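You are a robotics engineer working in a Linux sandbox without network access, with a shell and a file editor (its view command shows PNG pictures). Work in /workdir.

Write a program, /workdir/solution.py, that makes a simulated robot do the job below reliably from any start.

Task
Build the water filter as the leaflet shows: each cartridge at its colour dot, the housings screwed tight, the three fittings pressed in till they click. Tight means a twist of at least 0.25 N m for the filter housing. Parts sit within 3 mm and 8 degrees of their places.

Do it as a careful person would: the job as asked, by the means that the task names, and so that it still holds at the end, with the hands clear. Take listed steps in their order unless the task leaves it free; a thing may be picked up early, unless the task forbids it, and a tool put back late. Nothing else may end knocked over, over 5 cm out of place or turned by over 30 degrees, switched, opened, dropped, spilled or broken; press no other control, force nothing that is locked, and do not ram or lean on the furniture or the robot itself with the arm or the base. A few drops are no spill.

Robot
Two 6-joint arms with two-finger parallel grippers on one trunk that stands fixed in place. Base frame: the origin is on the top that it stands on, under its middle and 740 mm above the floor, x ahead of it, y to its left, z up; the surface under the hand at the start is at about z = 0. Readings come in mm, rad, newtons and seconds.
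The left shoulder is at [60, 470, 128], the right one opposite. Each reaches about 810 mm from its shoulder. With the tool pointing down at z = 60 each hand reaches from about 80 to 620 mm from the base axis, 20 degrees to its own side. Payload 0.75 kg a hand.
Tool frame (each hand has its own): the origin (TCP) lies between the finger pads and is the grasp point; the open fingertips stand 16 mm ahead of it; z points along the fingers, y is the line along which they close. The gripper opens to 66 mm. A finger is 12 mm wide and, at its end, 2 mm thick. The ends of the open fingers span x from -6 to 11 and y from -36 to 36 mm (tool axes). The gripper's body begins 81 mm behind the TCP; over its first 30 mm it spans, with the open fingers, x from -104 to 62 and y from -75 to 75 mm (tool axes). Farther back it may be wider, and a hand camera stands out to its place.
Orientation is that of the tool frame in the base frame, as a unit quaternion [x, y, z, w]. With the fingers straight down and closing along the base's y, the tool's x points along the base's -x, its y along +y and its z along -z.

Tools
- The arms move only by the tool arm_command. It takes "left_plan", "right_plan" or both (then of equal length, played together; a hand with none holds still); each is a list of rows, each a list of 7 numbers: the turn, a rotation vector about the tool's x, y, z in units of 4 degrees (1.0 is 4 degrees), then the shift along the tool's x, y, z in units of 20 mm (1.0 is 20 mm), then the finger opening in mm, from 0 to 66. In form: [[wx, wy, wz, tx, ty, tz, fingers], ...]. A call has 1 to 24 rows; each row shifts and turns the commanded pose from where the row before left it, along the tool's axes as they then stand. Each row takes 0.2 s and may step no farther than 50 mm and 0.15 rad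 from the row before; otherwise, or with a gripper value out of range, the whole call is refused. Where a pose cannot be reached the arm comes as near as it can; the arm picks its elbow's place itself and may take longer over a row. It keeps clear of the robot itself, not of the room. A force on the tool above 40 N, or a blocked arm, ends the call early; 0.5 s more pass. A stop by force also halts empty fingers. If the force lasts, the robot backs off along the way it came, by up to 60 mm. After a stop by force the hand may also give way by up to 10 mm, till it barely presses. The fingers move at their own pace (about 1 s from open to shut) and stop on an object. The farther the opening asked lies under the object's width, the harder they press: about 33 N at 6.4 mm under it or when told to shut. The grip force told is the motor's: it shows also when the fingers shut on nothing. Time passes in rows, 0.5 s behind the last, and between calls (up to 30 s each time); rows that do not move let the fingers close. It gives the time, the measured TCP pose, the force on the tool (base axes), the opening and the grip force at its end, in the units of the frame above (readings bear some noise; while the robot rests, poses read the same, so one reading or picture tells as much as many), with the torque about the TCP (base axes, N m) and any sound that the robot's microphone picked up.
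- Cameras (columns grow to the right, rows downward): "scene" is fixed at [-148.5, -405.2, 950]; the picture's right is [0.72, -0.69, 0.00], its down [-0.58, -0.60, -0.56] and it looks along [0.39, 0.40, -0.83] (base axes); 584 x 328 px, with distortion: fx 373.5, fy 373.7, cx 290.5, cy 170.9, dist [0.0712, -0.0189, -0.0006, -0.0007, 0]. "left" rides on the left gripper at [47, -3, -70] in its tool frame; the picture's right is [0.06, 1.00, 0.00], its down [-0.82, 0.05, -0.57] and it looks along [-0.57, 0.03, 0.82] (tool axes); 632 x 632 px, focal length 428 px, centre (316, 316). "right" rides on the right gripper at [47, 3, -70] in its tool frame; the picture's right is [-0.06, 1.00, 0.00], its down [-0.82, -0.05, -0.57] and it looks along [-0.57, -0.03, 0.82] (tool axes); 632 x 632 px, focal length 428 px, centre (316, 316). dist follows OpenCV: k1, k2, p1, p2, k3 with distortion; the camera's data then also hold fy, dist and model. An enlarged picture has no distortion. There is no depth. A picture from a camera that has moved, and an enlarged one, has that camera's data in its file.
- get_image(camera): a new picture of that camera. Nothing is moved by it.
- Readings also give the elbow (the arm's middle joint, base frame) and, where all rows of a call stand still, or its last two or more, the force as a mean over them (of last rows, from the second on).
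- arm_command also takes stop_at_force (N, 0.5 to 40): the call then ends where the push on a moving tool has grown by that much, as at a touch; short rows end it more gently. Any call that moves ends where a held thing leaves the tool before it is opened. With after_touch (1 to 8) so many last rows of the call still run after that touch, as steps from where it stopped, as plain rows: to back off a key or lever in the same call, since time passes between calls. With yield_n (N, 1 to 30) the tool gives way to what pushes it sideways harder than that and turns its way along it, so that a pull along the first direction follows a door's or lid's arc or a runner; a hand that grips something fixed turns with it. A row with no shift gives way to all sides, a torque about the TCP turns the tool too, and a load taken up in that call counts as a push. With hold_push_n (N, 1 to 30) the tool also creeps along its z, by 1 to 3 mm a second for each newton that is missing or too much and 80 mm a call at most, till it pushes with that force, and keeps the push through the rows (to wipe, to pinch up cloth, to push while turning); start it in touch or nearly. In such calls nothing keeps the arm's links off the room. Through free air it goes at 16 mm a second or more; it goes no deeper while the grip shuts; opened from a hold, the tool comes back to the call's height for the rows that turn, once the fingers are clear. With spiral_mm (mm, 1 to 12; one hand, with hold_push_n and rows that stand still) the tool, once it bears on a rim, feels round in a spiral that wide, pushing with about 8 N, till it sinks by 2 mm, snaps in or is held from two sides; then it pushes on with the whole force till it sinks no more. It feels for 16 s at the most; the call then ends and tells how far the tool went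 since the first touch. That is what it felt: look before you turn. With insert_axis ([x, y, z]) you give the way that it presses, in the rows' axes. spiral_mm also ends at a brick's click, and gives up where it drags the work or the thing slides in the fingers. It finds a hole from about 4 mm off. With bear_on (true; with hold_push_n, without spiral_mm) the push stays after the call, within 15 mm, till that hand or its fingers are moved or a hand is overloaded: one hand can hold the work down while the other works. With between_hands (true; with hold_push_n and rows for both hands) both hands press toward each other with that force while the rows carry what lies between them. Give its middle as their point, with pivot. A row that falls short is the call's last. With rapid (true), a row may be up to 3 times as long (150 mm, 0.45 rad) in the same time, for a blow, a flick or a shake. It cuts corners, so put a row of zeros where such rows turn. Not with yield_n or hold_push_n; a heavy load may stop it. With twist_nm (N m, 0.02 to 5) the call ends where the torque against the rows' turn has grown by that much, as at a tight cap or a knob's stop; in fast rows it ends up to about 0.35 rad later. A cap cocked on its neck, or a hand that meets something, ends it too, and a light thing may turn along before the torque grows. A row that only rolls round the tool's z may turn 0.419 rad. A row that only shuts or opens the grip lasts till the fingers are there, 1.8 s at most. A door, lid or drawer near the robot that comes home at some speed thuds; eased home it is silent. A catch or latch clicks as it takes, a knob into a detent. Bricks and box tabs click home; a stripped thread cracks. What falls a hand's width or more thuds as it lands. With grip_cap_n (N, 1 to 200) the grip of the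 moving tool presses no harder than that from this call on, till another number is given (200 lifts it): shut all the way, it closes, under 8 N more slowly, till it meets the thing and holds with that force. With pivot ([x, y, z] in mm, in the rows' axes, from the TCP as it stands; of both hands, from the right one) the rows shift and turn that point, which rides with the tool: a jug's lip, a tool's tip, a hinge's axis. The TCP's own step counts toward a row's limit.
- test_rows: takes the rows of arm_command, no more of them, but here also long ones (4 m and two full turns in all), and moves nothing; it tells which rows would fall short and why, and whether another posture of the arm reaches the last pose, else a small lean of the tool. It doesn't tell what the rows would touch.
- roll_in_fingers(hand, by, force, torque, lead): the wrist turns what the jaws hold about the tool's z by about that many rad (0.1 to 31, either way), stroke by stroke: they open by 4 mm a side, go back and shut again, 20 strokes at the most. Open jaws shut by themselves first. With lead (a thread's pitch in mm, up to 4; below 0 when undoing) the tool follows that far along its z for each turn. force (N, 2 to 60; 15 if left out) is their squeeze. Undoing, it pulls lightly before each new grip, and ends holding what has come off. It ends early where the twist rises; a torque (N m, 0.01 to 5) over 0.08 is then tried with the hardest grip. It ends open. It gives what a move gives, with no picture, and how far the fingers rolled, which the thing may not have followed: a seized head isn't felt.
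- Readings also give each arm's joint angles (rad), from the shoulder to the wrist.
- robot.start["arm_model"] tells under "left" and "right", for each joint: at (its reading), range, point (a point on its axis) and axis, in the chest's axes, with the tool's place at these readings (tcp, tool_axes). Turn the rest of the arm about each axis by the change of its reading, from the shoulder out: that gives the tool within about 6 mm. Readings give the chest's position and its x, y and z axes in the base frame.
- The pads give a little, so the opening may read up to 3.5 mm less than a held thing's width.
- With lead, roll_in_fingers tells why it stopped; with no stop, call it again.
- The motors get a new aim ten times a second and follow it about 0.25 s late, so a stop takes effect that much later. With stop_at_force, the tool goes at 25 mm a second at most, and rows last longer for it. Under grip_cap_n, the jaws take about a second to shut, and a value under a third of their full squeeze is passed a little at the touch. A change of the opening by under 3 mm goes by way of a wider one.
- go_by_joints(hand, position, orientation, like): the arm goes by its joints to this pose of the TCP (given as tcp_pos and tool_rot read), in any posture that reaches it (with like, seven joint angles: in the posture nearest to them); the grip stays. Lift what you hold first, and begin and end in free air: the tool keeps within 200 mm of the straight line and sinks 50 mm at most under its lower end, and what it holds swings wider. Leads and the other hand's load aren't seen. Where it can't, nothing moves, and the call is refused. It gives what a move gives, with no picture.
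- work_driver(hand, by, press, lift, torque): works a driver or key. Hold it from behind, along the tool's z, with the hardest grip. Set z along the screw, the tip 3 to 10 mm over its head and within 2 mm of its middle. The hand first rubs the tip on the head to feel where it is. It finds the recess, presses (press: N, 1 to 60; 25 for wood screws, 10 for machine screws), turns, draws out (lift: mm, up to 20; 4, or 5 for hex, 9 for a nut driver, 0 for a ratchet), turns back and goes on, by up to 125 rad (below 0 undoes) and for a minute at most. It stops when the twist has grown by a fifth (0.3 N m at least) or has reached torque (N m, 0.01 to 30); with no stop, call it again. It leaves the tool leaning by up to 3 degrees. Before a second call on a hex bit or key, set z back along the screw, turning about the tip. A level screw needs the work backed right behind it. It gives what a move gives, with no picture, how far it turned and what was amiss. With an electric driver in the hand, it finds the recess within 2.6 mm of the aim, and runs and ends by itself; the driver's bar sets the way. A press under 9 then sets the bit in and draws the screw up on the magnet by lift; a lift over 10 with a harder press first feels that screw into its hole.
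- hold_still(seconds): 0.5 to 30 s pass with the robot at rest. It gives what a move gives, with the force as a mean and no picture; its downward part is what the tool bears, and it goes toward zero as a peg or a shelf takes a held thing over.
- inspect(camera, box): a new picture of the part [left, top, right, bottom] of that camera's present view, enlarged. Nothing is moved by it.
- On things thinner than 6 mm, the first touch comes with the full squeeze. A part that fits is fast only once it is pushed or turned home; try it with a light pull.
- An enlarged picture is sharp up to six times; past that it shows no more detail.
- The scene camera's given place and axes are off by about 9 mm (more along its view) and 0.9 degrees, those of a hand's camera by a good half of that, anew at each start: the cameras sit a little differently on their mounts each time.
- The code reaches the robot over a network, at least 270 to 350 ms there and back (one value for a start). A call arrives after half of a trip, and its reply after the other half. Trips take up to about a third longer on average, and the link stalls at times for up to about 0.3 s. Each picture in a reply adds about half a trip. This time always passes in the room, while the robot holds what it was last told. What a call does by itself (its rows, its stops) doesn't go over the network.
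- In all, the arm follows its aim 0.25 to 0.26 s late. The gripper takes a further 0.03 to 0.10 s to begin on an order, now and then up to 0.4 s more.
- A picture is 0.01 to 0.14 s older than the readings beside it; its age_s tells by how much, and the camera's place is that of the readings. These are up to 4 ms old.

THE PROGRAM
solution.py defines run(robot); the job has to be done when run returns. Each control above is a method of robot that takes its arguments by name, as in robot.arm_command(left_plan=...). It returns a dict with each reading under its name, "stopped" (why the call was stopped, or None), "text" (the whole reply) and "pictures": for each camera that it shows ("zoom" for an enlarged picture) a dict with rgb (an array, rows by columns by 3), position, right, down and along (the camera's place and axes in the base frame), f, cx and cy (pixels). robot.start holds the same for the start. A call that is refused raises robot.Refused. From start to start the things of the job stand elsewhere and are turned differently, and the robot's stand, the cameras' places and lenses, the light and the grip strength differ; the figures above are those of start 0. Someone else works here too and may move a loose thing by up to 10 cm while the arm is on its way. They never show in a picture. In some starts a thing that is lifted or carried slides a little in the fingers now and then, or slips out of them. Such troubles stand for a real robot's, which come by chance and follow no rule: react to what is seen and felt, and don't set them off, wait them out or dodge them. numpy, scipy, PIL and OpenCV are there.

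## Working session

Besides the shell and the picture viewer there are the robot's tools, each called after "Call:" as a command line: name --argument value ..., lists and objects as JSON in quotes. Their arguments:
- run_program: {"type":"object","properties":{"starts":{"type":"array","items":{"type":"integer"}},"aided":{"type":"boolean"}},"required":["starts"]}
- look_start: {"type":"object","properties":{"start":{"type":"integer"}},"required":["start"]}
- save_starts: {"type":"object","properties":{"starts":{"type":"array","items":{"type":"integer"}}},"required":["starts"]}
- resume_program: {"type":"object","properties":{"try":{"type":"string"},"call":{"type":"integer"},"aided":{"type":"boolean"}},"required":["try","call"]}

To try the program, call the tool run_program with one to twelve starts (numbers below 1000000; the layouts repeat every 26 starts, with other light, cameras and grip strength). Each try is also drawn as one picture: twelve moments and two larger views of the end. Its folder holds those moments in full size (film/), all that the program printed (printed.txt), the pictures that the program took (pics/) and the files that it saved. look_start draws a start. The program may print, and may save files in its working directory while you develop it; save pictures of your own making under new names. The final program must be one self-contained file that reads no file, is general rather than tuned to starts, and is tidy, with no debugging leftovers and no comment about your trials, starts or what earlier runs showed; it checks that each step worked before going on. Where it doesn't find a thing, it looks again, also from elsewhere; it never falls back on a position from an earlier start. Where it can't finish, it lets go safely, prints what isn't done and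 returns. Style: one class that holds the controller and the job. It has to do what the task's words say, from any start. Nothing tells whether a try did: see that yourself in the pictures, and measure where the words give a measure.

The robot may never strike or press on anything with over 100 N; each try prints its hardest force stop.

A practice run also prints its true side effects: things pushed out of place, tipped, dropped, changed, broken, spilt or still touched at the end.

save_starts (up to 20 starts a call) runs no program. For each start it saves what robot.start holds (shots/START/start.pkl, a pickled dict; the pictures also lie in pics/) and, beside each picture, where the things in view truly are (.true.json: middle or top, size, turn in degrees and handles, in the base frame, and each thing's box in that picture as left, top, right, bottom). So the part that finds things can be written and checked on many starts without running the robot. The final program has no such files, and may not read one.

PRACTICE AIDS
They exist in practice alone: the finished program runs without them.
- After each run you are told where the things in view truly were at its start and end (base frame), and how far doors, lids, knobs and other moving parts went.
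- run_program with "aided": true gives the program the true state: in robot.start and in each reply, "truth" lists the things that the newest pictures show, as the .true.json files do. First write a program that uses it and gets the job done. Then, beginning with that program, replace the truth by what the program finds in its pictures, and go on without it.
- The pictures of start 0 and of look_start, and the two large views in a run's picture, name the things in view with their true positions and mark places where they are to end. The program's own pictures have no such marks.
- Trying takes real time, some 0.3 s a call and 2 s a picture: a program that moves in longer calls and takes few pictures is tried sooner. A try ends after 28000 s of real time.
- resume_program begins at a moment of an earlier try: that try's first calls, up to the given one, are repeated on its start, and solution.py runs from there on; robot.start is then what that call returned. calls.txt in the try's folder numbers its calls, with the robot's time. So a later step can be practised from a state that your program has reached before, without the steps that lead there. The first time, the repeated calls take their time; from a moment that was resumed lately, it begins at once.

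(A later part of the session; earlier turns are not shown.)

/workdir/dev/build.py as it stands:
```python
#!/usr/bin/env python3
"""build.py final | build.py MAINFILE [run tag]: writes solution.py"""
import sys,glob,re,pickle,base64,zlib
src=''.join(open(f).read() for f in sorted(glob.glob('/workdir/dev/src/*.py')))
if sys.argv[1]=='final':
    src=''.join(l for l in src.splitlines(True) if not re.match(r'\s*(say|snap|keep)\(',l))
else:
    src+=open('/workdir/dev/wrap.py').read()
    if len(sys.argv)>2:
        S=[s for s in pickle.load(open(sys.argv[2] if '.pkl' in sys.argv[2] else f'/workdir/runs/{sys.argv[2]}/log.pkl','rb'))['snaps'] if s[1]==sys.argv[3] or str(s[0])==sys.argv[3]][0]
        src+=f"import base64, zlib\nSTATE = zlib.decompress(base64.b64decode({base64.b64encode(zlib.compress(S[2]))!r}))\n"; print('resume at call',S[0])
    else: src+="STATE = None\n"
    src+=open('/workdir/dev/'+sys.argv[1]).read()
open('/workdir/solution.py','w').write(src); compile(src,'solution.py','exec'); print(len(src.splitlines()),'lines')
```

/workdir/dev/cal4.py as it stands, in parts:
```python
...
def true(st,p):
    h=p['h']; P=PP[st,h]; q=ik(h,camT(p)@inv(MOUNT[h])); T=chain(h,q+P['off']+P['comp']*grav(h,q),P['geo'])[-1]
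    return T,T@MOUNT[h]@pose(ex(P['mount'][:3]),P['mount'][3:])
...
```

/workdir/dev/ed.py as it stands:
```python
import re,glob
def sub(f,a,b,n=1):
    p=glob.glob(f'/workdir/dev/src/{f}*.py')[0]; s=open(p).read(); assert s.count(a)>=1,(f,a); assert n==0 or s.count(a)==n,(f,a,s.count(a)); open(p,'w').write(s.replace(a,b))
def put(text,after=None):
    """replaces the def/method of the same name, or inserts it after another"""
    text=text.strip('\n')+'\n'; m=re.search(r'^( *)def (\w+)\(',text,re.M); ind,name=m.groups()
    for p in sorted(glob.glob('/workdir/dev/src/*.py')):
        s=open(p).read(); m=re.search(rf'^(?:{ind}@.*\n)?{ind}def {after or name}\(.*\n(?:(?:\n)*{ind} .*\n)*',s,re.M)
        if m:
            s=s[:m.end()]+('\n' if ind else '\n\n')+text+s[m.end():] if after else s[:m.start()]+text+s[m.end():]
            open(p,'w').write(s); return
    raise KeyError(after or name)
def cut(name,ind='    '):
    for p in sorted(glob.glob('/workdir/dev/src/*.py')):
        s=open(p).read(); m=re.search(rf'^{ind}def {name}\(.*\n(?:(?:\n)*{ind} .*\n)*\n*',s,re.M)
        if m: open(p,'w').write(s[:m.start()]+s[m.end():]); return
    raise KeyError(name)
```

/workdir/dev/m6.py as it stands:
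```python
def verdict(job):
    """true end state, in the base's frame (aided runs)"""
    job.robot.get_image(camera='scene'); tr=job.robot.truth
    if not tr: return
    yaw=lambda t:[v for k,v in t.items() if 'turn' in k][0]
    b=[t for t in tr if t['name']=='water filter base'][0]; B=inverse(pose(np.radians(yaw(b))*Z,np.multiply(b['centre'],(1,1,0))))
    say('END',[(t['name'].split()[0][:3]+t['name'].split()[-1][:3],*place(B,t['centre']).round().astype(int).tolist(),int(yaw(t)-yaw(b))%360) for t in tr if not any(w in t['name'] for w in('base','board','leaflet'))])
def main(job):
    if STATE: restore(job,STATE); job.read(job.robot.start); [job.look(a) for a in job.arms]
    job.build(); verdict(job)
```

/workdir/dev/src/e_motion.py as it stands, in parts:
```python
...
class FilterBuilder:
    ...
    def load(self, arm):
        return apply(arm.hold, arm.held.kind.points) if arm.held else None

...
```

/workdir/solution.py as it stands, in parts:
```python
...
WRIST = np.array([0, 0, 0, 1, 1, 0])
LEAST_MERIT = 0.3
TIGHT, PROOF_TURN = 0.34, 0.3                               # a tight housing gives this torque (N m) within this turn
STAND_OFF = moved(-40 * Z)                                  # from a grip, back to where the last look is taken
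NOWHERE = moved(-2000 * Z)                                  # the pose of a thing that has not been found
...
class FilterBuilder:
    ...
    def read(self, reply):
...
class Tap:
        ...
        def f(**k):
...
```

```bash
cd /workdir/dev; cat > lint.py <<'E'
"""undefined globals, unused globals, undefined methods, long lines in solution.py"""
import symtable,builtins,ast,re,sys
src=open('/workdir/solution.py').read(); top=symtable.symtable(src,'s','exec')
defined={s.get_name() for s in top.get_symbols() if s.is_assigned() or s.is_imported() or s.is_namespace()}
used=set()
def walk(t):
    for s in t.get_symbols():
        if s.is_referenced() and (t is top or s.is_global()):
            used.add(s.get_name())
            if s.get_name() not in defined and not hasattr(builtins,s.get_name()): print('UNDEFINED',s.get_name(),t.get_name())
        elif t is not top and t.get_type()=='function' and s.is_local() and not s.is_referenced() and s.get_name()[0] not in '_.' and not any(s.get_name() in [x.get_name() for x in c.get_symbols()] for c in t.get_children()) and len(sys.argv)>1: print('unused local',s.get_name(),t.get_name())
    for c in t.get_children(): walk(c)
walk(top)
if len(sys.argv)>1: print('unused',sorted(defined-used))
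tree=ast.parse(src); C=[n for n in tree.body if isinstance(n,ast.ClassDef) and n.name=='FilterBuilder'][0]
meth={f.name:f for f in C.body if isinstance(f,ast.FunctionDef)}
attrs={n.attr for n in ast.walk(C) if isinstance(n,ast.Attribute) and isinstance(n.ctx,ast.Store)}
usedm=set()
funcs={f.name:f for f in tree.body if isinstance(f,ast.FunctionDef)}
def check(n,f,off):
    if any(isinstance(a,ast.Starred) for a in n.args): return
    names=[a.arg for a in f.args.args][off:]; need=len(names)-len(f.args.defaults)
    given=names[:len(n.args)]+[k.arg for k in n.keywords if k.arg]
    if len(n.args)>len(names) and not f.args.vararg or set(names[:need])-set(given) or set(given)-set(names) and not f.args.kwarg: print('ARGS',f.name,n.lineno)
for n in ast.walk(tree):
    if isinstance(n,ast.Attribute) and isinstance(n.value,ast.Name) and n.value.id=='self':
        usedm.add(n.attr)
        if n.attr not in meth and n.attr not in attrs: print('NOATTR',n.attr,n.lineno)
    if isinstance(n,ast.Call) and isinstance(n.func,ast.Attribute) and getattr(n.func.value,'id','')=='self' and n.func.attr in meth: check(n,meth[n.func.attr],1)
    if isinstance(n,ast.Call) and getattr(n.func,'id','') in funcs: check(n,funcs[n.func.id],0)
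if len(sys.argv)>1: print('unused methods',set(meth)-usedm); print('long lines',sum(len(l)>120 for l in src.splitlines()))
E
python - <<'E'
from ed import *
sub('e_',"LEAST_MERIT = 0.3\n","LEAST_MERIT = 0.3\nATTEMPTS = 8\n")
E
python build.py final; python lint.py 1; python build.py m6.py; python lint.py; for s in 0 3 5 8; do grep dots ../runs/026_start$s/events.txt; done; cat src/d_vision.py
```

```text
1777 lines
unused local point joint_torques
unused local force joint_torques
unused local upto joint_torques
unused local shapes join
unused local axis lathe
unused local z lathe
unused local gap hand_shape
unused local gap finger_outline
unused local width grips
unused local cost grips
unused local lean grips
unused local hand grip_table
unused local colours colour_score
unused local views likely_poses
unused local points best_views
unused local self tool
unused local self eased
unused local self reach
unused local self arm_bodies
unused local but bodies
unused local self load
unused local tools route
unused local self viewpoints
unused local self sight_fingers
unused local self sight_base
unused local arm sight_base
unused local alike discover
unused local seen read_dots
unused local colours read_dots
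unused local T examine
unused local shifts first_grip
unused ['NECK_TOP', 'PORT_TOP', 'SPIGOT_TOP', 'STIFFNESS', 'cartridge_shape', 'run']
unused methods {'__init__', 'build'}
long lines 46
1871 lines
[83] dots [[0.0, 0.0, 0.0], [0.0, 1.0, 0.0], [0.0, 0.0, 1.0]]
[85] dots [[1.0, 0.0, 0.0], [0.0, 1.0, 0.0], [0.0, 0.0, 1.0]]
[85] dots [[1.0, 0.0, 0.0], [0.0, 1.0, 0.0], [0.0, 0.0, 0.0]]
[84] dots [[1.0, 0.0, 0.0], [0.0, 1.0, 0.0], [0.0, 0.0, 1.0]]
# --------------------------------------------------------------------------------------------------------- vision

RANDOM = np.random.default_rng(0)
CELL = 3.0
FINGER_PATCHES = (np.s_[540:600, 5:25], np.s_[540:600, -20:-2], np.s_[330:350, 10:50], np.s_[330:350, -50:-10])


def project(view, points):
    """Pixels of points that are given in the camera's frame."""
    return view.focal * points[..., :2] / np.maximum(points[..., 2:], 5) + view.centre


def pixel(image, spots):
    """The values of an image nearest to some spots; spots outside take the border's."""
    limit = np.array(image.shape[1::-1]) - 1
    columns, rows = np.moveaxis(np.clip(spots + 0.5, 0, limit).astype(int), -1, 0)
    return image[rows, columns]


def blot_out(mask, view, points):
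    """Clears a view's mask where the convex body over some points of the room shows."""
    local = apply(inverse(view.camera), points)
    if (local[:, 2] > 5).any():
        cv2.fillConvexPoly(mask, cv2.convexHull(project(view, local[local[:, 2] > 5]).astype(np.int32)), 0)


def make_view(picture, tool, mount, gap):
    """A hand camera's picture, white-balanced on the grey fingers, with a mask of what these leave free."""
    image = cv2.GaussianBlur(np.asarray(picture["rgb"], np.float32), (0, 0), 0.7)
    grey = np.median(np.concatenate([image[patch].reshape(-1, 3) for patch in FINGER_PATCHES]), 0) + 1
    view = Record(image=image * np.clip(grey.mean() / grey, 0.8, 1.25), camera=tool @ mount, fields={}, hidden_by=[],
                  focal=picture["f"], centre=np.array([picture["cx"], picture["cy"]]) - 0.5)
    free = np.pad(np.ones(np.subtract(image.shape[:2], 2), np.uint8), 1)
    for sign in (-1, 1) if gap is not None else ():
        blot_out(free, view, apply(tool, (FINGER_CORNERS + gap / 2 * Y) * (1, sign, 1)))
    view.free = view.vacant = cv2.erode(free, np.ones((11, 11))) > 0
    view.grain = np.median(norm(image[::3, 2::3] - image[::3, :-2:3], axis=-1)) / 2 + 0.3
    return view


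def edge_field(image, blur, valid):
    """For each pixel the doubled direction across the nearby edge, as a complex number of size 0 to 1."""
    gx, gy = (cv2.Sobel(image, cv2.CV_32F, *order, scale=1 / 8) for order in ((1, 0), (0, 1)))
    xx, yy, xy = (cv2.GaussianBlur(cv2.transform(a * b, np.ones((1, 3))) * valid, (0, 0), blur)
                  for a, b in ((gx, gx), (gy, gy), (gx, gy)))
    floor = 2 * float(np.median(np.r_[(xx + yy)[valid][::7], 0])) + 1 / blur
    return (xx - yy + 2j * xy) / (xx + yy + floor) * valid


def tint_match(colours, tint):
    """How well colours agree with a tint, from 0 to 1."""
    r, g, b = np.moveaxis(np.log(np.maximum(colours, 0) + 8), -1, 0)
    level = colours.mean(-1)
    if tint in ("white", "grey", "black"):
        plain = ramp(np.maximum(np.maximum(b - r, g - r), 0.5 * (r - b)), 0.17, 0.07)
        return plain * {"white": ramp(level, 90, 140), "grey": 1, "black": ramp(level, 135, 100)}[tint]
    if tint == "board":
        return ramp(g - r, 0.02, 0.07) * ramp(g - b, -0.03, 0.02) * ramp(level, 170, 140)
    if tint == "orange":
        return ramp(r - b, 0.3, 0.55) * ramp(g - b, 0.12, 0.25)
    if tint == "green":
        return ramp(g - r, 0.13, 0.24) * ramp(g - b, 0.12, 0.22)
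    if tint == "blue":
        return ramp(b - r, 0.35, 0.55) * ramp(b - g, 0.15, 0.28)
    return ramp(r - g, 0.2, 0.45) * ramp(g - b, 0.25, 0.12)


def in_sight(view, points):
    """Which points of the room are in the picture and hidden neither by the fingers nor by known things."""
    seen = pixel(view.free, project(view, apply(inverse(view.camera), points)))
    if view.hidden_by and seen.any():
        rays = np.linspace(points[seen], view.camera[:3, 3], 40)[1:-4]
        girth = np.outer(ramp(np.arange(len(rays)), 0, 5), norm(rays[1] - rays[0], axis=1) / 2.5)
        seen[seen] = (clearance(rays, view.hidden_by, 10.0) > girth).all(0)
    return seen


def seen_outline(view, shape, T):
    """The outline of a shape at T as the view has it, in the room's frame."""
    points, directions = outline(shape, place(inverse(T), view.camera[:3, 3]))
    points, directions = apply(T, points), directions @ T[:3, :3].T
    seen = in_sight(view, points)
    return points[seen], directions[seen]


def seen_colours(view, shape, T):
    """The colours that a view has on the skin of a shape at T, and the tints that belong there."""
    skin = shape.skin[shape.skin[:, 6] > 0]
    rays = unit(place(inverse(T), view.camera[:3, 3]) - skin[:, :3])
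    facing = (rays * skin[:, 3:6]).sum(1) > 0.35
    skin, rays = skin[facing], rays[facing]
    skin = skin[distance_to(shape, skin[:, None, :3] + rays[:, None] * np.geomspace(1, 130, 12)[:, None]).min(1) > 0]
    points = apply(T, skin[:, :3])
    seen = in_sight(view, points)
    return pixel(view.image, project(view, apply(inverse(view.camera), points[seen]))), skin[seen, 6].astype(int)


def colour_score(views, shape, T):
    colours, tints = (np.concatenate(parts) for parts in zip(*(seen_colours(view, shape, T) for view in views)))
    shares = [tint_match(colours[tints == k], TINTS[k]).mean() for k in set(tints) if (tints == k).sum() > 4]
    return sum(shares) / max(len(shares), 1)


def agreement(view, spots, ahead, blur):
    """How well the picture's edges at some spots run toward the spots ahead of them, from -1 to 1."""
    if blur not in view.fields:
        view.fields[blur] = edge_field(view.image, blur, view.free)
    return -(pixel(view.fields[blur], spots) * (unit(ahead - spots) @ (1, -1j)) ** 2).real


def course_score(views, shape, T, blur):
    """How well the pictures' edges run along the outline. Unlike their places, this holds for shiny things too."""
    scores = []
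    for view in views:
        points, directions = seen_outline(view, shape, T)
        spots = project(view, apply(inverse(view.camera), np.array([points, points + directions])))
        scores += list(agreement(view, *spots, blur))
    return sum(scores) / max(len(scores), 20)


def search_pose(views, shape, T, about, spread):
    """The pose near T at which the outline follows the pictures' edges best; it varies in the frame about."""
    back, marks = inverse(about), []
    for view in views:
        points, directions = seen_outline(view, shape, T)
        some = RANDOM.permutation(len(points))[:110]
        marks.append(apply(back, np.r_[points[some], points[some] + directions[some]]))
    best = np.zeros((1, 6))
    for share, count in ((1, 1500), (0.4, 500), (0.16, 400), (0.06, 300), (0.025, 200)):
        tries = np.r_[best, best[RANDOM.integers(len(best), size=count)] + share * RANDOM.normal(size=(count, 6))]
        poses, total = about @ untwist(tries * spread), 0
        for view, mark in zip(views, marks):
            if len(mark):
                spots, ahead = np.split(project(view, apply(inverse(view.camera) @ poses, mark)), 2, axis=1)
                blur = (1.2, 3.0, 7.0)[np.searchsorted((4, 18), np.median(abs(spots[-30:] - spots[0])))]
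                total = total + agreement(view, spots, ahead, blur).sum(1)
        score = 2 * total / max(sum(map(len, marks)), 1) - 0.002 * (tries ** 2).sum(1)
        best = tries[np.argsort(-score)[:count // 100]]
    return about @ untwist(best[0] * spread) @ back @ T


def match_edges(view, shape, T, reach):
    """Looks across the outline for the picture's edges, within about reach pixels.

    Gives the outline's points, the gradients of their misses (pixels per mm), the misses, and how clearly each
    was found (0 to 1).
    """
    points, directions = seen_outline(view, shape, T)
    if not len(points):
        return points, points, np.zeros(0), np.zeros(0)
    local = apply(inverse(view.camera), points)
    spots = project(view, local)
    course = unit(project(view, local + 0.1 * directions @ view.camera[:3, :3]) - spots)
    normal = course[:, ::-1] * (1, -1)
    steps = np.arange(-2 * reach - 1.5, 2 * reach + 1.6, 0.5)
    grid = spots[:, None] + normal[:, None] * steps[:, None]
    strips = [cv2.remap(view.image, (grid + side * course[:, None]).astype(np.float32), None, cv2.INTER_CUBIC)
              for side in (-1.5, 0, 1.5)]
    profile = sum(strips) / 3
    slope = norm(profile[:, 2:] - profile[:, :-2], axis=-1)
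    before, peak, after = slope[:, :-2], slope[:, 1:-1], slope[:, 2:]
    askew = norm(strips[2] - strips[0], axis=-1)[:, 2:-2] / 3
    real = (peak >= before) & (peak > after) & (peak > 2.2 * view.grain) & (askew < 0.6 * peak)
    merit = real * pixel(view.free, grid[:, 2:-2]) * peak ** 0.7 * np.exp(-0.5 * (steps[2:-2] / reach) ** 2)
    at = np.arange(len(points)), merit.argmax(1)
    misses = steps[2:-2][at[1]] + 0.25 * (before - after)[at] / np.minimum((before - 2 * peak + after)[at], -1e-6)
    gradients = np.c_[normal, -(normal * local[:, :2]).sum(1) / local[:, 2]] * view.focal / local[:, 2:]
    found = (merit[at] > 0) * ramp(peak[at] / view.grain, 2, 5) * ramp(askew[at] / (peak[at] + 1e-6), 0.45, 0.2)
    return points, gradients @ view.camera[:3, :3].T, misses * (found > 0), found


def fit_pose(views, shape, guess, about, spread, search=True):
    """Fits a shape to pictures. It may lie off the guess by spread (three turns, three shifts) in the frame about.

    Gives the pose, the share of the outline that lies on edges, the number of outline points in sight, and the
    information that the pictures hold on a twist in the room's frame.
    """
    spread, back = np.asarray(spread, float), inverse(about)
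    T = search_pose(views, shape, guess, about, spread) if search else guess
    for reach in (3.0, 2.0, 1.5, 1.2, 1.0):
        points, gradients, misses, found = map(np.concatenate, zip(*(match_edges(v, shape, T, reach) for v in views)))
        J = np.c_[np.cross(points, gradients), gradients]
        scaled, offset, step = J @ adjoint(about) * spread, twist(back @ T @ inverse(guess) @ about) / spread, 0 * spread
        for _ in range(4):
            weights = found / (1 + ((misses - scaled @ step) / (0.4 * reach)) ** 2)
            weighted = scaled.T * weights * min(1, 40 * len(views) / max(weights.sum(), 1))    # edges err together
            step = np.linalg.solve(weighted @ scaled + np.eye(6), weighted @ misses - offset)
        T = about @ untwist(step * spread) @ back @ T
    good = found * ramp(abs(misses - scaled @ step), 1.1, 0.5)
    return Record(pose=T, quality=good.sum() / max(len(good), 20), count=len(good), information=(J.T * weights) @ J)


def make_sighting(hand, q, view, fit, floor):
    """A fit as calibrate takes it; floor is the least doubt in its turn and in its shift."""
    A = adjoint(fit.pose)
    doubt = inverse(A.T @ fit.information @ A + np.diag([10] * 3 + [1e-4] * 3)) / 2 + np.diag(np.repeat(floor, 3)) ** 2
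    return Record(hand=hand, q=q, pose=inverse(view.camera) @ fit.pose, weights=np.linalg.cholesky(inverse(doubt)).T)


def level_maps(views, level, corner, size, tints):
    """What the views show on a level plane, cell by cell: whether it is seen, its edges and its tints."""
    maps = {name: np.zeros(size[::-1], np.float32) for name in ("seen", "cos", "sin", *tints)}
    for view in views:
        eye = view.camera[:3, 3]
        height = max(eye[2] - level, 1)
        first, last = (np.clip((eye[:2] + side * (1.1 * height + 100) - corner) / CELL, 0, size).astype(int) for side in (-1, 1))
        if min(last - first) < 4:
            continue
        x, y = corner + CELL * first
        rays = inverse(view.camera)[:3] @ [[CELL / 2, 0, x], [0, CELL / 2, y], [0, 0, level], [0, 0, 1]]
        warp = np.r_[view.focal * rays[:2] + np.outer(view.centre, rays[2]), rays[2:]]
        smooth = cv2.GaussianBlur(view.image, (0, 0), min(0.17 * CELL * view.focal / height, 4))
        flat, free = (cv2.warpPerspective(image, warp, (2 * (last - first)).tolist(), flags=cv2.INTER_LINEAR | cv2.WARP_INVERSE_MAP,
                                          borderMode=cv2.BORDER_REPLICATE) for image in (smooth, view.vacant.astype(np.uint8)))
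        rows, columns = np.ogrid[:flat.shape[0], :flat.shape[1]]
        free = (free > 0) & (rays[2, 0] * columns + rays[2, 1] * rows + rays[2, 2] > 20)
        field = edge_field(flat, 1.3, free)[::2, ::2]
        layers = dict(seen=1, cos=field.real, sin=field.imag, **{tint: tint_match(flat[::2, ::2], tint) for tint in tints})
        for name, layer in layers.items():
            maps[name][first[1]:last[1], first[0]:last[0]] += layer * free[::2, ::2]
    return {name: np.minimum(layer, 1) if name == "seen" else layer / (maps["seen"] + 0.3) for name, layer in maps.items()}


def stencil(shape, rest):
    """A resting shape from above: some outline points with their directions, and some skin points with tints."""
    eye = place(inverse(rest), 600 * Z)
    points, directions = outline(shape, eye)
    edges = np.c_[apply(rest, points), directions @ rest[:3, :3].T]
    skin = shape.skin[(shape.skin[:, 6] > 0) & (shape.skin[:, 3:6] @ rest[2, :3] > 0.4)]
    skin = skin[distance_to(shape, skin[:, None, :3] + np.outer(np.geomspace(1, 130, 12), rest[2, :3])).min(1) > 0]
    edges = edges[abs(edges[:, 5]) < 0.95]
    headings = np.round(np.arctan2(edges[:, 4], edges[:, 3]) * 4 / np.pi).astype(int) % 4
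    rare_first = np.argsort(RANDOM.random(len(edges)) * np.bincount(headings)[headings] ** 0.6)
    return edges[rare_first[:80]], RANDOM.permutation(np.c_[apply(rest, skin[:, :3]), skin[:, 6]])[:30]


def likely_poses(views, kind, rest, low, high, count):
    """The places between the corners low and high where a thing at rest matches the views best: (score, pose)."""
    edges, paint = stencil(kind.shape, rest)
    radius = norm(np.r_[edges[:, :2], paint[:, :2]], axis=1).max()
    border, (width, depth) = int(radius / CELL) + 2, ((high - low) / CELL).astype(int)
    heights = np.r_[edges[:, 2], paint[:, 2]]
    layers = np.round((heights - np.median(heights)) / max(9, np.ptp(heights) / 7))
    maps = {layer: level_maps(views, heights[layers == layer].mean(), low - border * CELL,
                              (width + 2 * border, depth + 2 * border),
                              {TINTS[int(k)] for k in paint[layers[len(edges):] == layer, 3]}) for layer in set(layers)}
    turns = 1 if kind.is_round and rest[2, 2] > 0.9 else int(np.clip(radius, 20, 90))
    best, best_yaw = np.full((depth, width), -1, np.float32), np.zeros((depth, width))
    for yaw in round_angles(turns):
        cells = np.round(apply(spin(Z, yaw), np.r_[edges[:, :3], paint[:, :3]])[:, :2] / CELL).astype(int) + border
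        course = 2 * (np.arctan2(edges[:, 4], edges[:, 3]) + yaw)
        edge, tint, seen = np.zeros((3, depth, width), np.float32)
        for i, ((x, y), layer) in enumerate(zip(cells, layers)):
            terms = ([("cos", -np.cos(course[i]), edge), ("sin", -np.sin(course[i]), edge)] if i < len(edges) else
                     [(TINTS[int(paint[i - len(edges), 3])], 1, tint), ("seen", 1, seen)])
            for name, weight, total in terms:
                cv2.scaleAdd(maps[layer][name][y:y + depth, x:x + width], float(weight), total, total)
        share = np.maximum(seen / len(paint), 0.7)
        score = (edge / len(edges) / share + 0.1) * (tint / len(paint) / share + 0.15)
        best_yaw[score > best] = yaw
        best = np.maximum(best, score)
    rows, columns = np.nonzero((best == cv2.dilate(best, np.ones((9, 9)))) & (best > 0.1))
    return [(best[y, x], pose(best_yaw[y, x] * Z, (*(low + CELL * np.array([x, y])), 0)) @ rest)
            for y, x in sorted(zip(rows, columns), key=lambda cell: -best[cell])[:count]]


def best_views(views, kind, T, count=3):
    """The views that show most of a thing at T, and largest."""
    points = apply(T, RANDOM.permutation(kind.points)[:30])
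    worth = [in_sight(view, points).mean() / norm(view.camera[:3, 3] - points.mean(0)) for view in views]
    return [views[i] for i in np.argsort(worth)[::-1][:count] if worth[i] >= 0.3 * max(worth)]


def promise(views, kind, T):
    """A quick measure of how well a thing near T agrees with the views."""
    views = best_views(views, kind, T)
    return course_score(views, kind.shape, T, 3.0) * (0.1 + colour_score(views, kind.shape, T))


def fit_thing(views, kind, guess, about, spread):
    """As fit_pose; the fit's match tells how well the outline agrees, and its merit counts in the colours too."""
    fit = max((fit_pose(views, kind.shape, guess, about, spread, search) for search in (False, True)),
              key=lambda fit: fit.quality)
    fit.match = (fit.quality + course_score(views, kind.shape, fit.pose, 1.2)) / 2
    fit.merit = fit.match * (0.1 + colour_score(views, kind.shape, fit.pose))
    keep(views, kind, guess, fit)
    return fit


def fit_resting(views, kind, guess, reach=4.0, askew=False):
    """Fits a thing that rests within about reach mm of the guess. One that has fallen may lie askew on something."""
    size, lean = norm(kind.shape.high - kind.shape.low), 0.025 * reach if kind is SPOUT else 0.006
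    yaw = 0.001 if kind.is_round and abs(guess[2, 2]) > 0.9 else min(3 * reach / size, 0.3)
    views, middle = best_views(views, kind, guess), moved(place(guess, kind.shape.middle))
    fit = fit_thing(views, kind, guess, middle, (lean, lean, yaw, reach, reach, 1 + lean * size / 3))
    for _ in range(2 * askew):
        leaning = fit_thing(views, kind, fit.pose, middle, (reach / 25, reach / 25, yaw, reach, reach, reach))
        fit = leaning if leaning.merit > fit.merit + 0.08 else fit
    return fit


def table_edge(views, axis, inner, outer):
    """Where, between inner and outer along x (0) or y (1), the table top ends; inner if that does not show."""
    corner, size = np.array([150.0, -550]), np.array([170, 366])
    corner[axis], size[axis] = min(inner, outer), abs(outer - inner) / CELL
    maps = level_maps(views, 0, corner, size, ())
    strength = (1 - 2 * axis) * maps["cos"].sum(axis) / np.maximum(maps["seen"].sum(axis), 30)
    places = corner[axis] + CELL * np.flatnonzero(strength > max(0.8 * strength.max(), 0.4))
    return min(places, key=lambda value: abs(value - inner), default=inner)
```

Call:
run_program --starts '[0,3,5,8]' --aided true

```text
start 0: the program ran to its end; ended at 1891 s after 714 calls; force stops 0; side effects: none; picture: runs/027_start0/film.png
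truly, at the start (base frame, mm): water filter base middle [303.0, 78.0, 26.0], turned 5.0 degrees; housing seal middle [283.0, 277.0, 31.0], turned -90.0 degrees; orange filter cartridge middle [412.0, 496.0, 50.0], turned 147.0 degrees; housing seal middle [368.0, 277.0, 31.0], turned -90.0 degrees; black filter cartridge middle [593.0, 461.0, 50.0], turned 16.0 degrees; housing seal middle [453.0, 277.0, 31.0], turned -90.0 degrees; green filter cartridge middle [192.0, 309.0, 50.0], turned -112.0 degrees; filter housing middle [274.0, -300.0, 80.0], turned -136.0 degrees; filter housing middle [365.0, -277.0, 80.0], turned -71.0 degrees; filter housing middle [456.0, -311.0, 80.0], turned 105.0 degrees; inlet elbow middle [329.0, -119.0, 8.0], turned 63.0 degrees; filter spout middle [194.0, -92.0, 10.0], turned 101.0 degrees; housing board middle [368.0, -310.0, 10.0], turned -90.0 degrees; cartridge board middle [368.0, 330.0, 14.0], turned -90.0 degrees; water filter leaflet middle [627.0, 11.0, 133.0], turned -90.0 degrees
truly, at the end (base frame, mm): water filter base middle [302.0, 81.0, 26.0], turned 5.0 degrees; orange filter cartridge middle [217.0, 73.0, 78.0], turned 152.0 degrees; housing seal middle [302.0, 81.0, 31.0], turned -9.0 degrees; black filter cartridge middle [302.0, 80.0, 78.0], turned 21.0 degrees; green filter cartridge middle [387.0, 89.0, 78.0], turned 148.0 degrees; filter housing middle [302.0, 81.0, 93.0], turned -3.0 degrees; filter housing middle [217.0, 73.0, 93.0], turned 18.0 degrees; filter housing middle [387.0, 89.0, 93.0], turned -136.0 degrees; inlet elbow middle [159.0, 59.0, 49.0], turned 7.0 degrees; filter spout middle [446.0, 93.0, 112.0], turned 5.0 degrees; drain stopper middle [449.0, 67.0, 44.0], turned 86.0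 degrees; cartridge board middle [368.0, 330.0, 14.0], turned -90.0 degrees; housing board middle [368.0, -310.0, 10.0], turned -90.0 degrees
IndexError: list index out of range
calls 714 pics 184 real 1726 cpu 149

start 3: the program ran to its end; ended at 1094 s after 410 calls; force stops 0; side effects: none; picture: runs/027_start3/film.png
truly, at the start (base frame, mm): water filter base middle [325.0, 7.0, 26.0], turned -77.0 degrees; housing seal middle [283.0, 277.0, 31.0], turned -90.0 degrees; orange filter cartridge middle [362.0, 476.0, 50.0], turned -52.0 degrees; housing seal middle [368.0, 277.0, 31.0], turned -90.0 degrees; black filter cartridge middle [443.0, 464.0, 50.0], turned 55.0 degrees; housing seal middle [453.0, 277.0, 31.0], turned -90.0 degrees; green filter cartridge middle [196.0, 458.0, 50.0], turned -51.0 degrees; filter housing middle [308.0, -338.0, 80.0], turned 108.0 degrees; filter housing middle [347.0, -237.0, 80.0], turned -157.0 degrees; filter housing middle [461.0, -281.0, 80.0], turned 81.0 degrees; inlet elbow middle [172.0, -47.0, 8.0], turned -68.0 degrees; filter spout middle [123.0, -262.0, 10.0], turned 102.0 degrees; drain stopper middle [528.0, -343.0, 16.0], turned -16.0 degrees; housing board middle [368.0, -310.0, 10.0], turned -90.0 degrees; cartridge board middle [368.0, 330.0, 14.0], turned -90.0 degrees; water filter leaflet middle [625.0, 32.0, 133.0], turned -88.0 degrees
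truly, at the end (base frame, mm): water filter base middle [325.0, 7.0, 26.0], turned -77.0 degrees; housing seal middle [305.0, 89.0, 31.0], turned -168.0 degrees; orange filter cartridge middle [362.0, 476.0, 50.0], turned -52.0 degrees; housing seal middle [325.0, 7.0, 31.0], turned -167.0 degrees; black filter cartridge middle [443.0, 464.0, 50.0], turned 55.0 degrees; housing seal middle [453.0, 277.0, 31.0], turned -90.0 degrees; green filter cartridge middle [196.0, 458.0, 50.0], turned -51.0 degrees; filter housing middle [228.0, -122.0, 60.0], turned -101.0 degrees; filter housing middle [139.0, 61.0, 60.0], turned -96.0 degrees; filter housing middle [563.0, -249.0, 27.0], turned 89.0 degrees; inlet elbow middle [172.0, -47.0, 8.0], turned -68.0 degrees; filter spout middle [123.0, -262.0, 10.0], turned 102.0 degrees; drain stopper middle [528.0, -343.0, 16.0], turned -16.0 degrees; cartridge board middle [368.0, 330.0, 14.0], turned -90.0 degrees
Setback: there is no way to grip the seal
Setback: there is no way to grip the seal
Setback: the right arm stopped in row 9 (right hand): the held thing left the tool; the commanded pose is now the measured one
Setback: there is no way to grip the seal
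Setback: there is no way to grip the seal
Setback: there is no way to grip the seal
Setback: there is no way to grip the seal
Setback: there is no way to grip the seal
Giving up: the seal could not be put in
Not done: seal, orange cartridge, black cartridge, green cartridge, housing, housing, housing, elbow, stopper, spout
IndexError: list index out of range
calls 410 pics 137 real 874 cpu 120

start 5: the program ran to its end; ended at 2024 s after 764 calls; force stops 0; side effects: none; picture: runs/027_start5/film.png
truly, at the start (base frame, mm): water filter base middle [331.0, 104.0, 26.0], turned -15.0 degrees; housing seal middle [305.0, 378.0, 31.0], turned -95.0 degrees; orange filter cartridge middle [400.0, 484.0, 55.0], turned -95.0 degrees; housing seal middle [390.0, 371.0, 31.0], turned -95.0 degrees; black filter cartridge middle [485.0, 476.0, 55.0], turned -95.0 degrees; housing seal middle [475.0, 364.0, 31.0], turned -95.0 degrees; green filter cartridge middle [96.0, 324.0, 50.0], turned -19.0 degrees; filter housing middle [285.0, -172.0, 80.0], turned 22.0 degrees; filter housing middle [413.0, -200.0, 80.0], turned 145.0 degrees; filter housing middle [442.0, -312.0, 80.0], turned 11.0 degrees; inlet elbow middle [246.0, -441.0, 8.0], turned 141.0 degrees; filter spout middle [470.0, -446.0, 10.0], turned -162.0 degrees; drain stopper middle [313.0, -23.0, 16.0], turned -129.0 degrees; cartridge board middle [395.0, 424.0, 14.0], turned -95.0 degrees; housing board middle [368.0, -260.0, 10.0], turned -90.0 degrees; water filter leaflet middle [618.0, 60.0, 133.0], turned -90.0 degrees
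truly, at the end (base frame, mm): water filter base middle [332.0, 103.0, 26.0], turned -15.0 degrees; housing seal middle [332.0, 103.0, 31.0], turned -74.0 degrees; orange filter cartridge middle [250.0, 124.0, 78.0], turned -113.0 degrees; housing seal middle [250.0, 125.0, 30.0], turned -120.0 degrees; black filter cartridge middle [332.0, 102.0, 78.0], turned -110.0 degrees; housing seal middle [415.0, 81.0, 31.0], turned -64.0 degrees; green filter cartridge middle [414.0, 81.0, 78.0], turned -34.0 degrees; filter housing middle [250.0, 125.0, 93.0], turned 118.0 degrees; filter housing middle [332.0, 103.0, 93.0], turned -72.0 degrees; filter housing middle [414.0, 81.0, 93.0], turned 154.0 degrees; inlet elbow middle [190.0, 132.0, 49.0], turned -13.0 degrees; filter spout middle [472.0, 63.0, 112.0], turned -14.0 degrees; drain stopper middle [465.0, 38.0, 44.0], turned -37.0 degrees; cartridge board middle [395.0, 424.0, 14.0], turned -95.0 degrees; housing board middle [368.0, -260.0, 10.0], turned -90.0 degrees
Setback: the right arm stopped in row 18 (right hand): the held thing left the tool; the commanded pose is now the measured one
IndexError: list index out of range
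calls 764 pics 199 real 1781 cpu 152

start 8: the program ran to its end; ended at 3289 s after 1207 calls; force stops 0; side effects: none; picture: runs/027_start8/film.png
truly, at the start (base frame, mm): water filter base middle [270.0, 27.0, 26.0], turned -166.0 degrees; housing seal middle [283.0, 277.0, 31.0], turned -90.0 degrees; orange filter cartridge middle [384.0, 510.0, 50.0], turned -77.0 degrees; housing seal middle [368.0, 277.0, 31.0], turned -90.0 degrees; black filter cartridge middle [553.0, 421.0, 50.0], turned 97.0 degrees; housing seal middle [453.0, 277.0, 31.0], turned -90.0 degrees; green filter cartridge middle [189.0, 367.0, 50.0], turned -113.0 degrees; filter housing middle [283.0, -250.0, 80.0], turned -90.0 degrees; filter housing middle [393.0, -246.0, 80.0], turned -96.0 degrees; filter housing middle [468.0, -294.0, 80.0], turned -104.0 degrees; inlet elbow middle [105.0, -222.0, 8.0], turned 54.0 degrees; filter spout middle [489.0, -47.0, 13.0], turned -170.0 degrees; drain stopper middle [513.0, -49.0, 9.0], turned 101.0 degrees; cartridge board middle [368.0, 330.0, 14.0], turned -90.0 degrees; water filter leaflet middle [623.0, 26.0, 133.0], turned -88.0 degrees; housing board middle [368.0, -310.0, 10.0], turned -90.0 degrees
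truly, at the end (base frame, mm): water filter base middle [269.0, 29.0, 26.0], turned -179.0 degrees; housing seal middle [355.0, 30.0, 31.0], turned 92.0 degrees; orange filter cartridge middle [354.0, 30.0, 78.0], turned 105.0 degrees; housing seal middle [270.0, 28.0, 30.0], turned 92.0 degrees; black filter cartridge middle [269.0, 29.0, 78.0], turned -82.0 degrees; green filter cartridge middle [184.0, 27.0, 78.0], turned 68.0 degrees; filter housing middle [354.0, 30.0, 93.0], turned 55.0 degrees; filter housing middle [269.0, 29.0, 93.0], turned 46.0 degrees; filter housing middle [184.0, 27.0, 93.0], turned 87.0 degrees; inlet elbow middle [415.0, 40.0, 49.0], turned 177.0 degrees; filter spout middle [489.0, -47.0, 13.0], turned -170.0 degrees; cartridge board middle [368.0, 330.0, 14.0], turned -90.0 degrees; housing board middle [368.0, -310.0, 10.0], turned -90.0 degrees
Setback: the stopper is nowhere to be seen
Setback: the stopper is nowhere to be seen
Setback: the stopper is nowhere to be seen
Setback: the stopper is nowhere to be seen
Setback: the stopper is nowhere to be seen
Setback: the stopper is nowhere to be seen
Setback: the stopper is nowhere to be seen
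Setback: the stopper is nowhere to be seen
Giving up: the stopper could not be put in
Not done: stopper, spout
IndexError: list index out of range
calls 1207 pics 381 real 2780 cpu 200
```

```bash
cd /workdir/dev; W=150 ./ev 027_0 'fit#| base \[| hold \[|discover|offset|at grip|gap |SNAP|lowered|turned' | tail -n +3 | head -100; tail -5 ../runs/027_start0/events.txt
```

```text
[91] dots [[1.3, 0, 0], [0, 2, 0], [0, 0, 1]]
[95] grips [77 0] [72, 72] [37 0] 0.52
[95] pick left 55 cost 0.00 0.52 lean 0.06 [0. 0. 45.]
[120] examined seal [0.12 -0.13 -0. -0.44 -0.47 0.01] 0.91 0.65
[124] grips [95 0] [72, 24] [42 0] 0.52
[124] pick left 55 cost 0.00 0.52 lean 0.01 [0. 0. 45.]
[151] examined seal [0.02 0.35 -0. -0.32 -0.31 0.07] 0.84 0.60
[155] grips [95 0] [72, 0] [42 0] 0.52
[155] pick left 55 cost 0.00 0.52 lean 0.11 [0. 0. 45.]
[179] examined seal [-0.28 0.11 -0. -0.18 0.55 -0.48] 0.89 0.74
[183] grips [259 0] [648, 648] [259 0] 0.00
[183] pick left 34 cost 0.00 0.00 lean 0.14 [0. 0. 45.]
[210] examined orange cartridge [-0.04 0.04 -0. -0.12 0.33 -0.64] 0.84 0.82
[214] grips [216 0] [624, 624] [216 0] 0.00
[214] pick left 34 cost 0.00 0.00 lean 0.10 [0. 0. 45.]
[245] examined black cartridge [-0.02 -0.07 -0. 0.32 -0.4 -0.61] 0.85 0.81
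[249] grips [256 1] [624, 528] [256 1] 0.20
[249] pick left 34 cost 0.10 0.20 lean 14.75 [0. 0. 45.]
[278] examined green cartridge [0.28 0.79 0. -1.22 0.54 -0.51] 0.84 0.80
[283] grips [0 262] [792, 672] [0 150] 2.81
[283] pick right 54 cost 1.40 2.81 lean 29.69 [0. 0. 45.]
[314] examined housing [-0.19 0.08 -0. 0.1 -0.35 -0.28] 0.72 0.74
[314] stroke left 54 21 lean 0.00
[359] robot: stopped in row 24 (left hand): the torque grew by the amount asked; the commanded pose is now the measured one
[360] proof 0.01 [1.4 -2.2 1.6] [0.52 0.29 0.17] 52.20
[361] proof 0.05 [1.3 -1.4 1.1] [0.49 0.18 0.47] 52.20
[368] examined housing [0.07 0.07 -0. -0.16 0.1 -0.31] 0.74 0.75
[374] grips [0 479] [696, 576] [0 284] 2.81
[374] pick right 54 cost 1.40 2.81 lean 29.69 [0. 0. 45.]
[409] examined housing [0.07 0.04 0. 0.15 -0.02 0.01] 0.76 0.78
[409] stroke left 54 23 lean 0.00
[462] robot: stopped in row 14 (left hand): the torque grew by the amount asked; the commanded pose is now the measured one
[463] proof 0.01 [-0.8 1. 2.3] [0.17 0.2 0.05] 52.40
[464] proof 0.06 [0.2 -0.9 -0.3] [0.25 -0.02 0.46] 52.40
[471] examined housing [0.08 -0.14 0. 0.04 0.11 -0.55] 0.78 0.79
[476] grips [0 460] [672, 504] [0 197] 3.27
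[476] pick right 34 cost 1.62 3.27 lean 59.55 [0. 0. 45.]
[507] examined housing [0.08 0.07 0. -0.1 0.02 -0.03] 0.72 0.75
[507] stroke left 54 22 lean 0.00
[559] robot: stopped in row 7 (left hand): the torque grew by the amount asked; the commanded pose is now the measured one
[560] proof 0.01 [3.8 -3.1 -0.2] [0.12 0.16 0.13] 53.30
[561] proof 0.06 [1.4 -2.9 -4.1] [-0.07 0.15 0.43] 53.30
[568] examined housing [0.14 0.08 0. 0.23 -0.21 -0.07] 0.71 0.72
[573] grips [2 11] [28, 33] [0 0] inf
[573] pick right 10 cost 3.01 17.90 lean 4.88 [0. 0. 45.]
[618] robot: heard: snap
[625] examined elbow [0.25 0.02 2.41 0.22 0.15 -0.39] 0.76 0.66
[630] grips [0 47] [144, 144] [0 16] 2.06
[630] pick right 18 cost 0.41 2.06 lean 29.98 [0. 0. 45.]
[650] robot: heard: snap
[659] examined stopper [0.01 0.08 0. -0.85 -1.53 -0.23] 0.73 0.73
[665] grips [15 49] [123, 3] [0 0] inf
[665] pick right 26 cost 0.05 13.26 lean 10.54 [0. 0. 45.]
[704] robot: heard: snap
[711] examined spout [0.18 -0.03 -0.69 0.27 -1.84 0.1] 0.68 0.67
[714] Traceback (most recent call last):
 File "solution.py", line 1855, in run
 try: main(job)
 ~~~~^^^^^
 File "solution.py", line 1871, in main
 job.build(); verdict(job)
 ~~~~~~~^^^^^
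 File "solution.py", line 1867, in verdict
 b=[t for t in tr if t['name']=='water filter base'][0]; B=inverse(pose(np.radians(yaw(b))*Z,np.multiply(b['centre'],(1,1,0))))
 ~~~^^^
 File "solution.py", line 1866, in <lambda>
 yaw=lambda t:[v for k,v in t.items() if 'turn' in k][0]
 ~~~~~~~~~~~~~~~~~~~~~~~~~~~~~~~~~~~~~~~^^^
IndexError: list index out of range

    yaw=lambda t:[v for k,v in t.items() if 'turn' in k][0]
                 ~~~~~~~~~~~~~~~~~~~~~~~~~~~~~~~~~~~~~~~^^^
IndexError: list index out of range

[714] SNAP end
```

View /workdir/runs/027_start0/film.png

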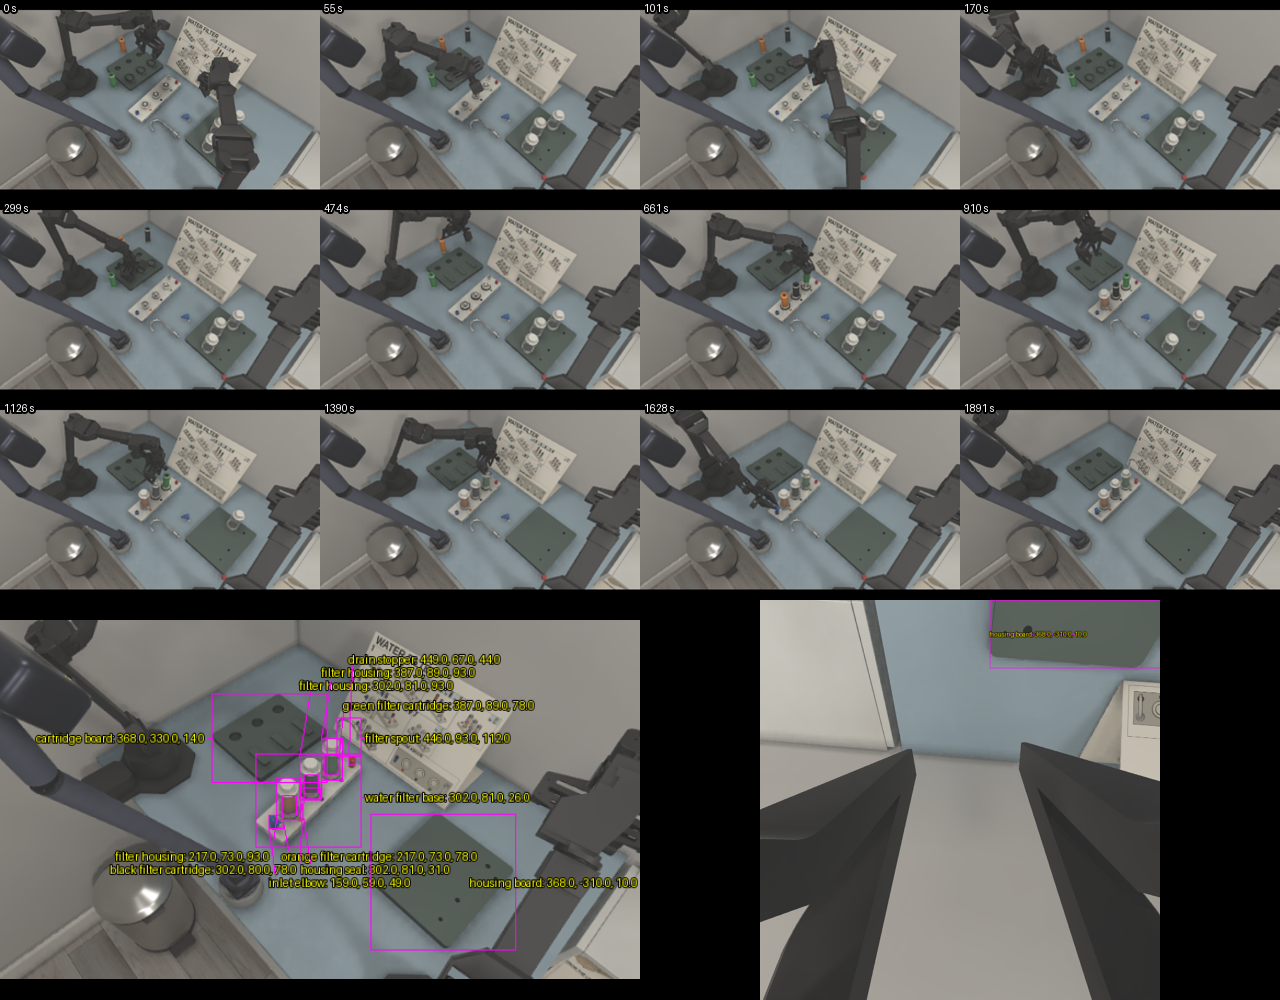

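```bash
cd /workdir/dev; W=150 ./ev 027_3 'fit#| base \[| hold \[|discover|offset|at grip|gap |SNAP|lowered|turned' | tail -n +3 | head -32; echo;  W=170 ./ev 027_8 'fit#| base \[| hold \[|offset|at grip|gap |lowered|turned' | grep -E "discover (stop|spout)|proof|SETB|before st|stroke" | head -32; python - <<'E'
import json,glob
print(json.load(open(glob.glob('/workdir/shots/8/pics/*scene.true.json')[0]))[0] if glob.glob('/workdir/shots/8/pics/*scene.true.json') else glob.glob('/workdir/shots/8/*'))
E
```

```text
[93] grips [100 0] [72, 24] [48 0] 0.56
[93] pick left 55 cost 0.00 0.56 lean 0.08 [0. 0. 45.]
[125] examined seal [-0.17 0.44 0. 0.59 -0.74 -0.04] 0.83 0.75
[129] grips [106 0] [72, 72] [51 0] 0.56
[129] pick left 55 cost 0.00 0.56 lean 0.05 [0. 0. 45.]
[155] examined seal [-0.48 -0.61 -0. 0.75 0.37 -0.28] 0.85 0.82
[162] grips [0 0] [24, 72] [0 0] inf
[162] SETBACK there is no way to grip the seal
[166] grips [0 0] [24, 72] [0 0] inf
[166] SETBACK there is no way to grip the seal
[170] grips [0 332] [1536, 1536] [0 332] 0.14
[170] pick right 34 cost 0.14 0.14 lean 15.13 [28.98 7.76 45.]
[183] robot: stopped in row 9 (right hand): the held thing left the tool; the commanded pose is now the measured one
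[183] SETBACK the right arm stopped in row 9 (right hand): the held thing left the tool; the commanded pose is now the measured one
[183] lost 0.10 34
[198] grips [0 0] [24, 72] [0 0] inf
[198] SETBACK there is no way to grip the seal
[202] grips [0 412] [1536, 1536] [0 412] 0.09
[202] pick right 34 cost 0.09 0.09 lean 0.13 [0. 0. 45.]
[229] grips [0 0] [24, 72] [0 0] inf
[229] SETBACK there is no way to grip the seal
[233] grips [10 464] [1536, 1536] [10 464] 0.13
[233] pick right 34 cost 0.13 0.13 lean 14.96 [0. 0. 45.]
[334] grips [0 0] [24, 72] [0 0] inf
[334] SETBACK there is no way to grip the seal
[339] grips [348 253] [1536, 1536] [348 253] 0.13
[339] pick right 34 cost 0.13 0.13 lean 0.21 [0. 0. 45.]
[374] grips [0 0] [24, 72] [0 0] inf
[374] SETBACK there is no way to grip the seal
[378] grips [72 316] [1536, 1536] [72 316] 0.03
[378] pick right 34 cost 0.03 0.03 lean 0.17 [0. 0. 45.]
[409] grips [0 0] [24, 72] [0 0] inf

[85] discover spout [(0.47, array([482., -49., 12.])), (0.42, array([557., -115., 8.])), (0.34, array([499., -43., 21.]))]
[85] discover stopper []
[324] stroke left 54 22 lean 0.00
[372] proof 0.01 [0.8 -1.7 -0.1] [0.22 -0.01 0.11] 53.10
[373] proof 0.06 [1. -3.3 -2.7] [-0.15 -0.01 0.42] 53.10
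[416] stroke right 54 22 lean 0.00
[467] proof 0.01 [2.4 5.5 0.9] [-0.18 0.04 0.06] 52.70
[468] proof 0.06 [2.7 4.8 -1.9] [-0.08 0.07 0.19] 52.60
[469] proof 0.10 [3.4 6.7 -1.8] [0.05 -0.01 0.24] 52.70
[470] proof 0.14 [2.1 5.9 -1.7] [0. 0. 0.24] 52.70
[471] proof 0.17 [2.7 6.2 -1.6] [0. -0.04 0.23] 52.70
[472] proof 0.20 [2.4 6. -2.5] [0.12 -0.15 0.26] 52.70
[473] proof 0.23 [0.6 2.5 -2.3] [0.11 -0.05 0.12] 52.70
[474] proof 0.28 [-0.4 0.9 -5.3] [0.12 0.02 0.08] 52.70
[489] proof 0.01 [2.2 4.5 2.9] [-0.57 -0.11 -0.07] 52.80
[490] proof 0.06 [1.5 0.5 -2.1] [-0.19 -0.05 0.65] 52.80
[530] stroke right 54 18 lean 0.00
[596] proof 0.01 [0.3 0.1 -2.] [-0.18 -0.1 -0.05] 52.60
[597] proof 0.06 [1.5 4.2 0.1] [-0.15 0.08 0.48] 52.40
[660] SNAP before stopper
[692] discover stopper []
[726] discover stopper []
[726] SETBACK the stopper is nowhere to be seen
[761] discover stopper []
[795] discover stopper []
[795] SETBACK the stopper is nowhere to be seen
[833] discover stopper []
[867] discover stopper []
[867] SETBACK the stopper is nowhere to be seen
[901] discover stopper []
[936] discover stopper []
[936] SETBACK the stopper is nowhere to be seenTraceback (most recent call last):
  File "<stdin>", line 2, in <module>
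KeyError: 0
```

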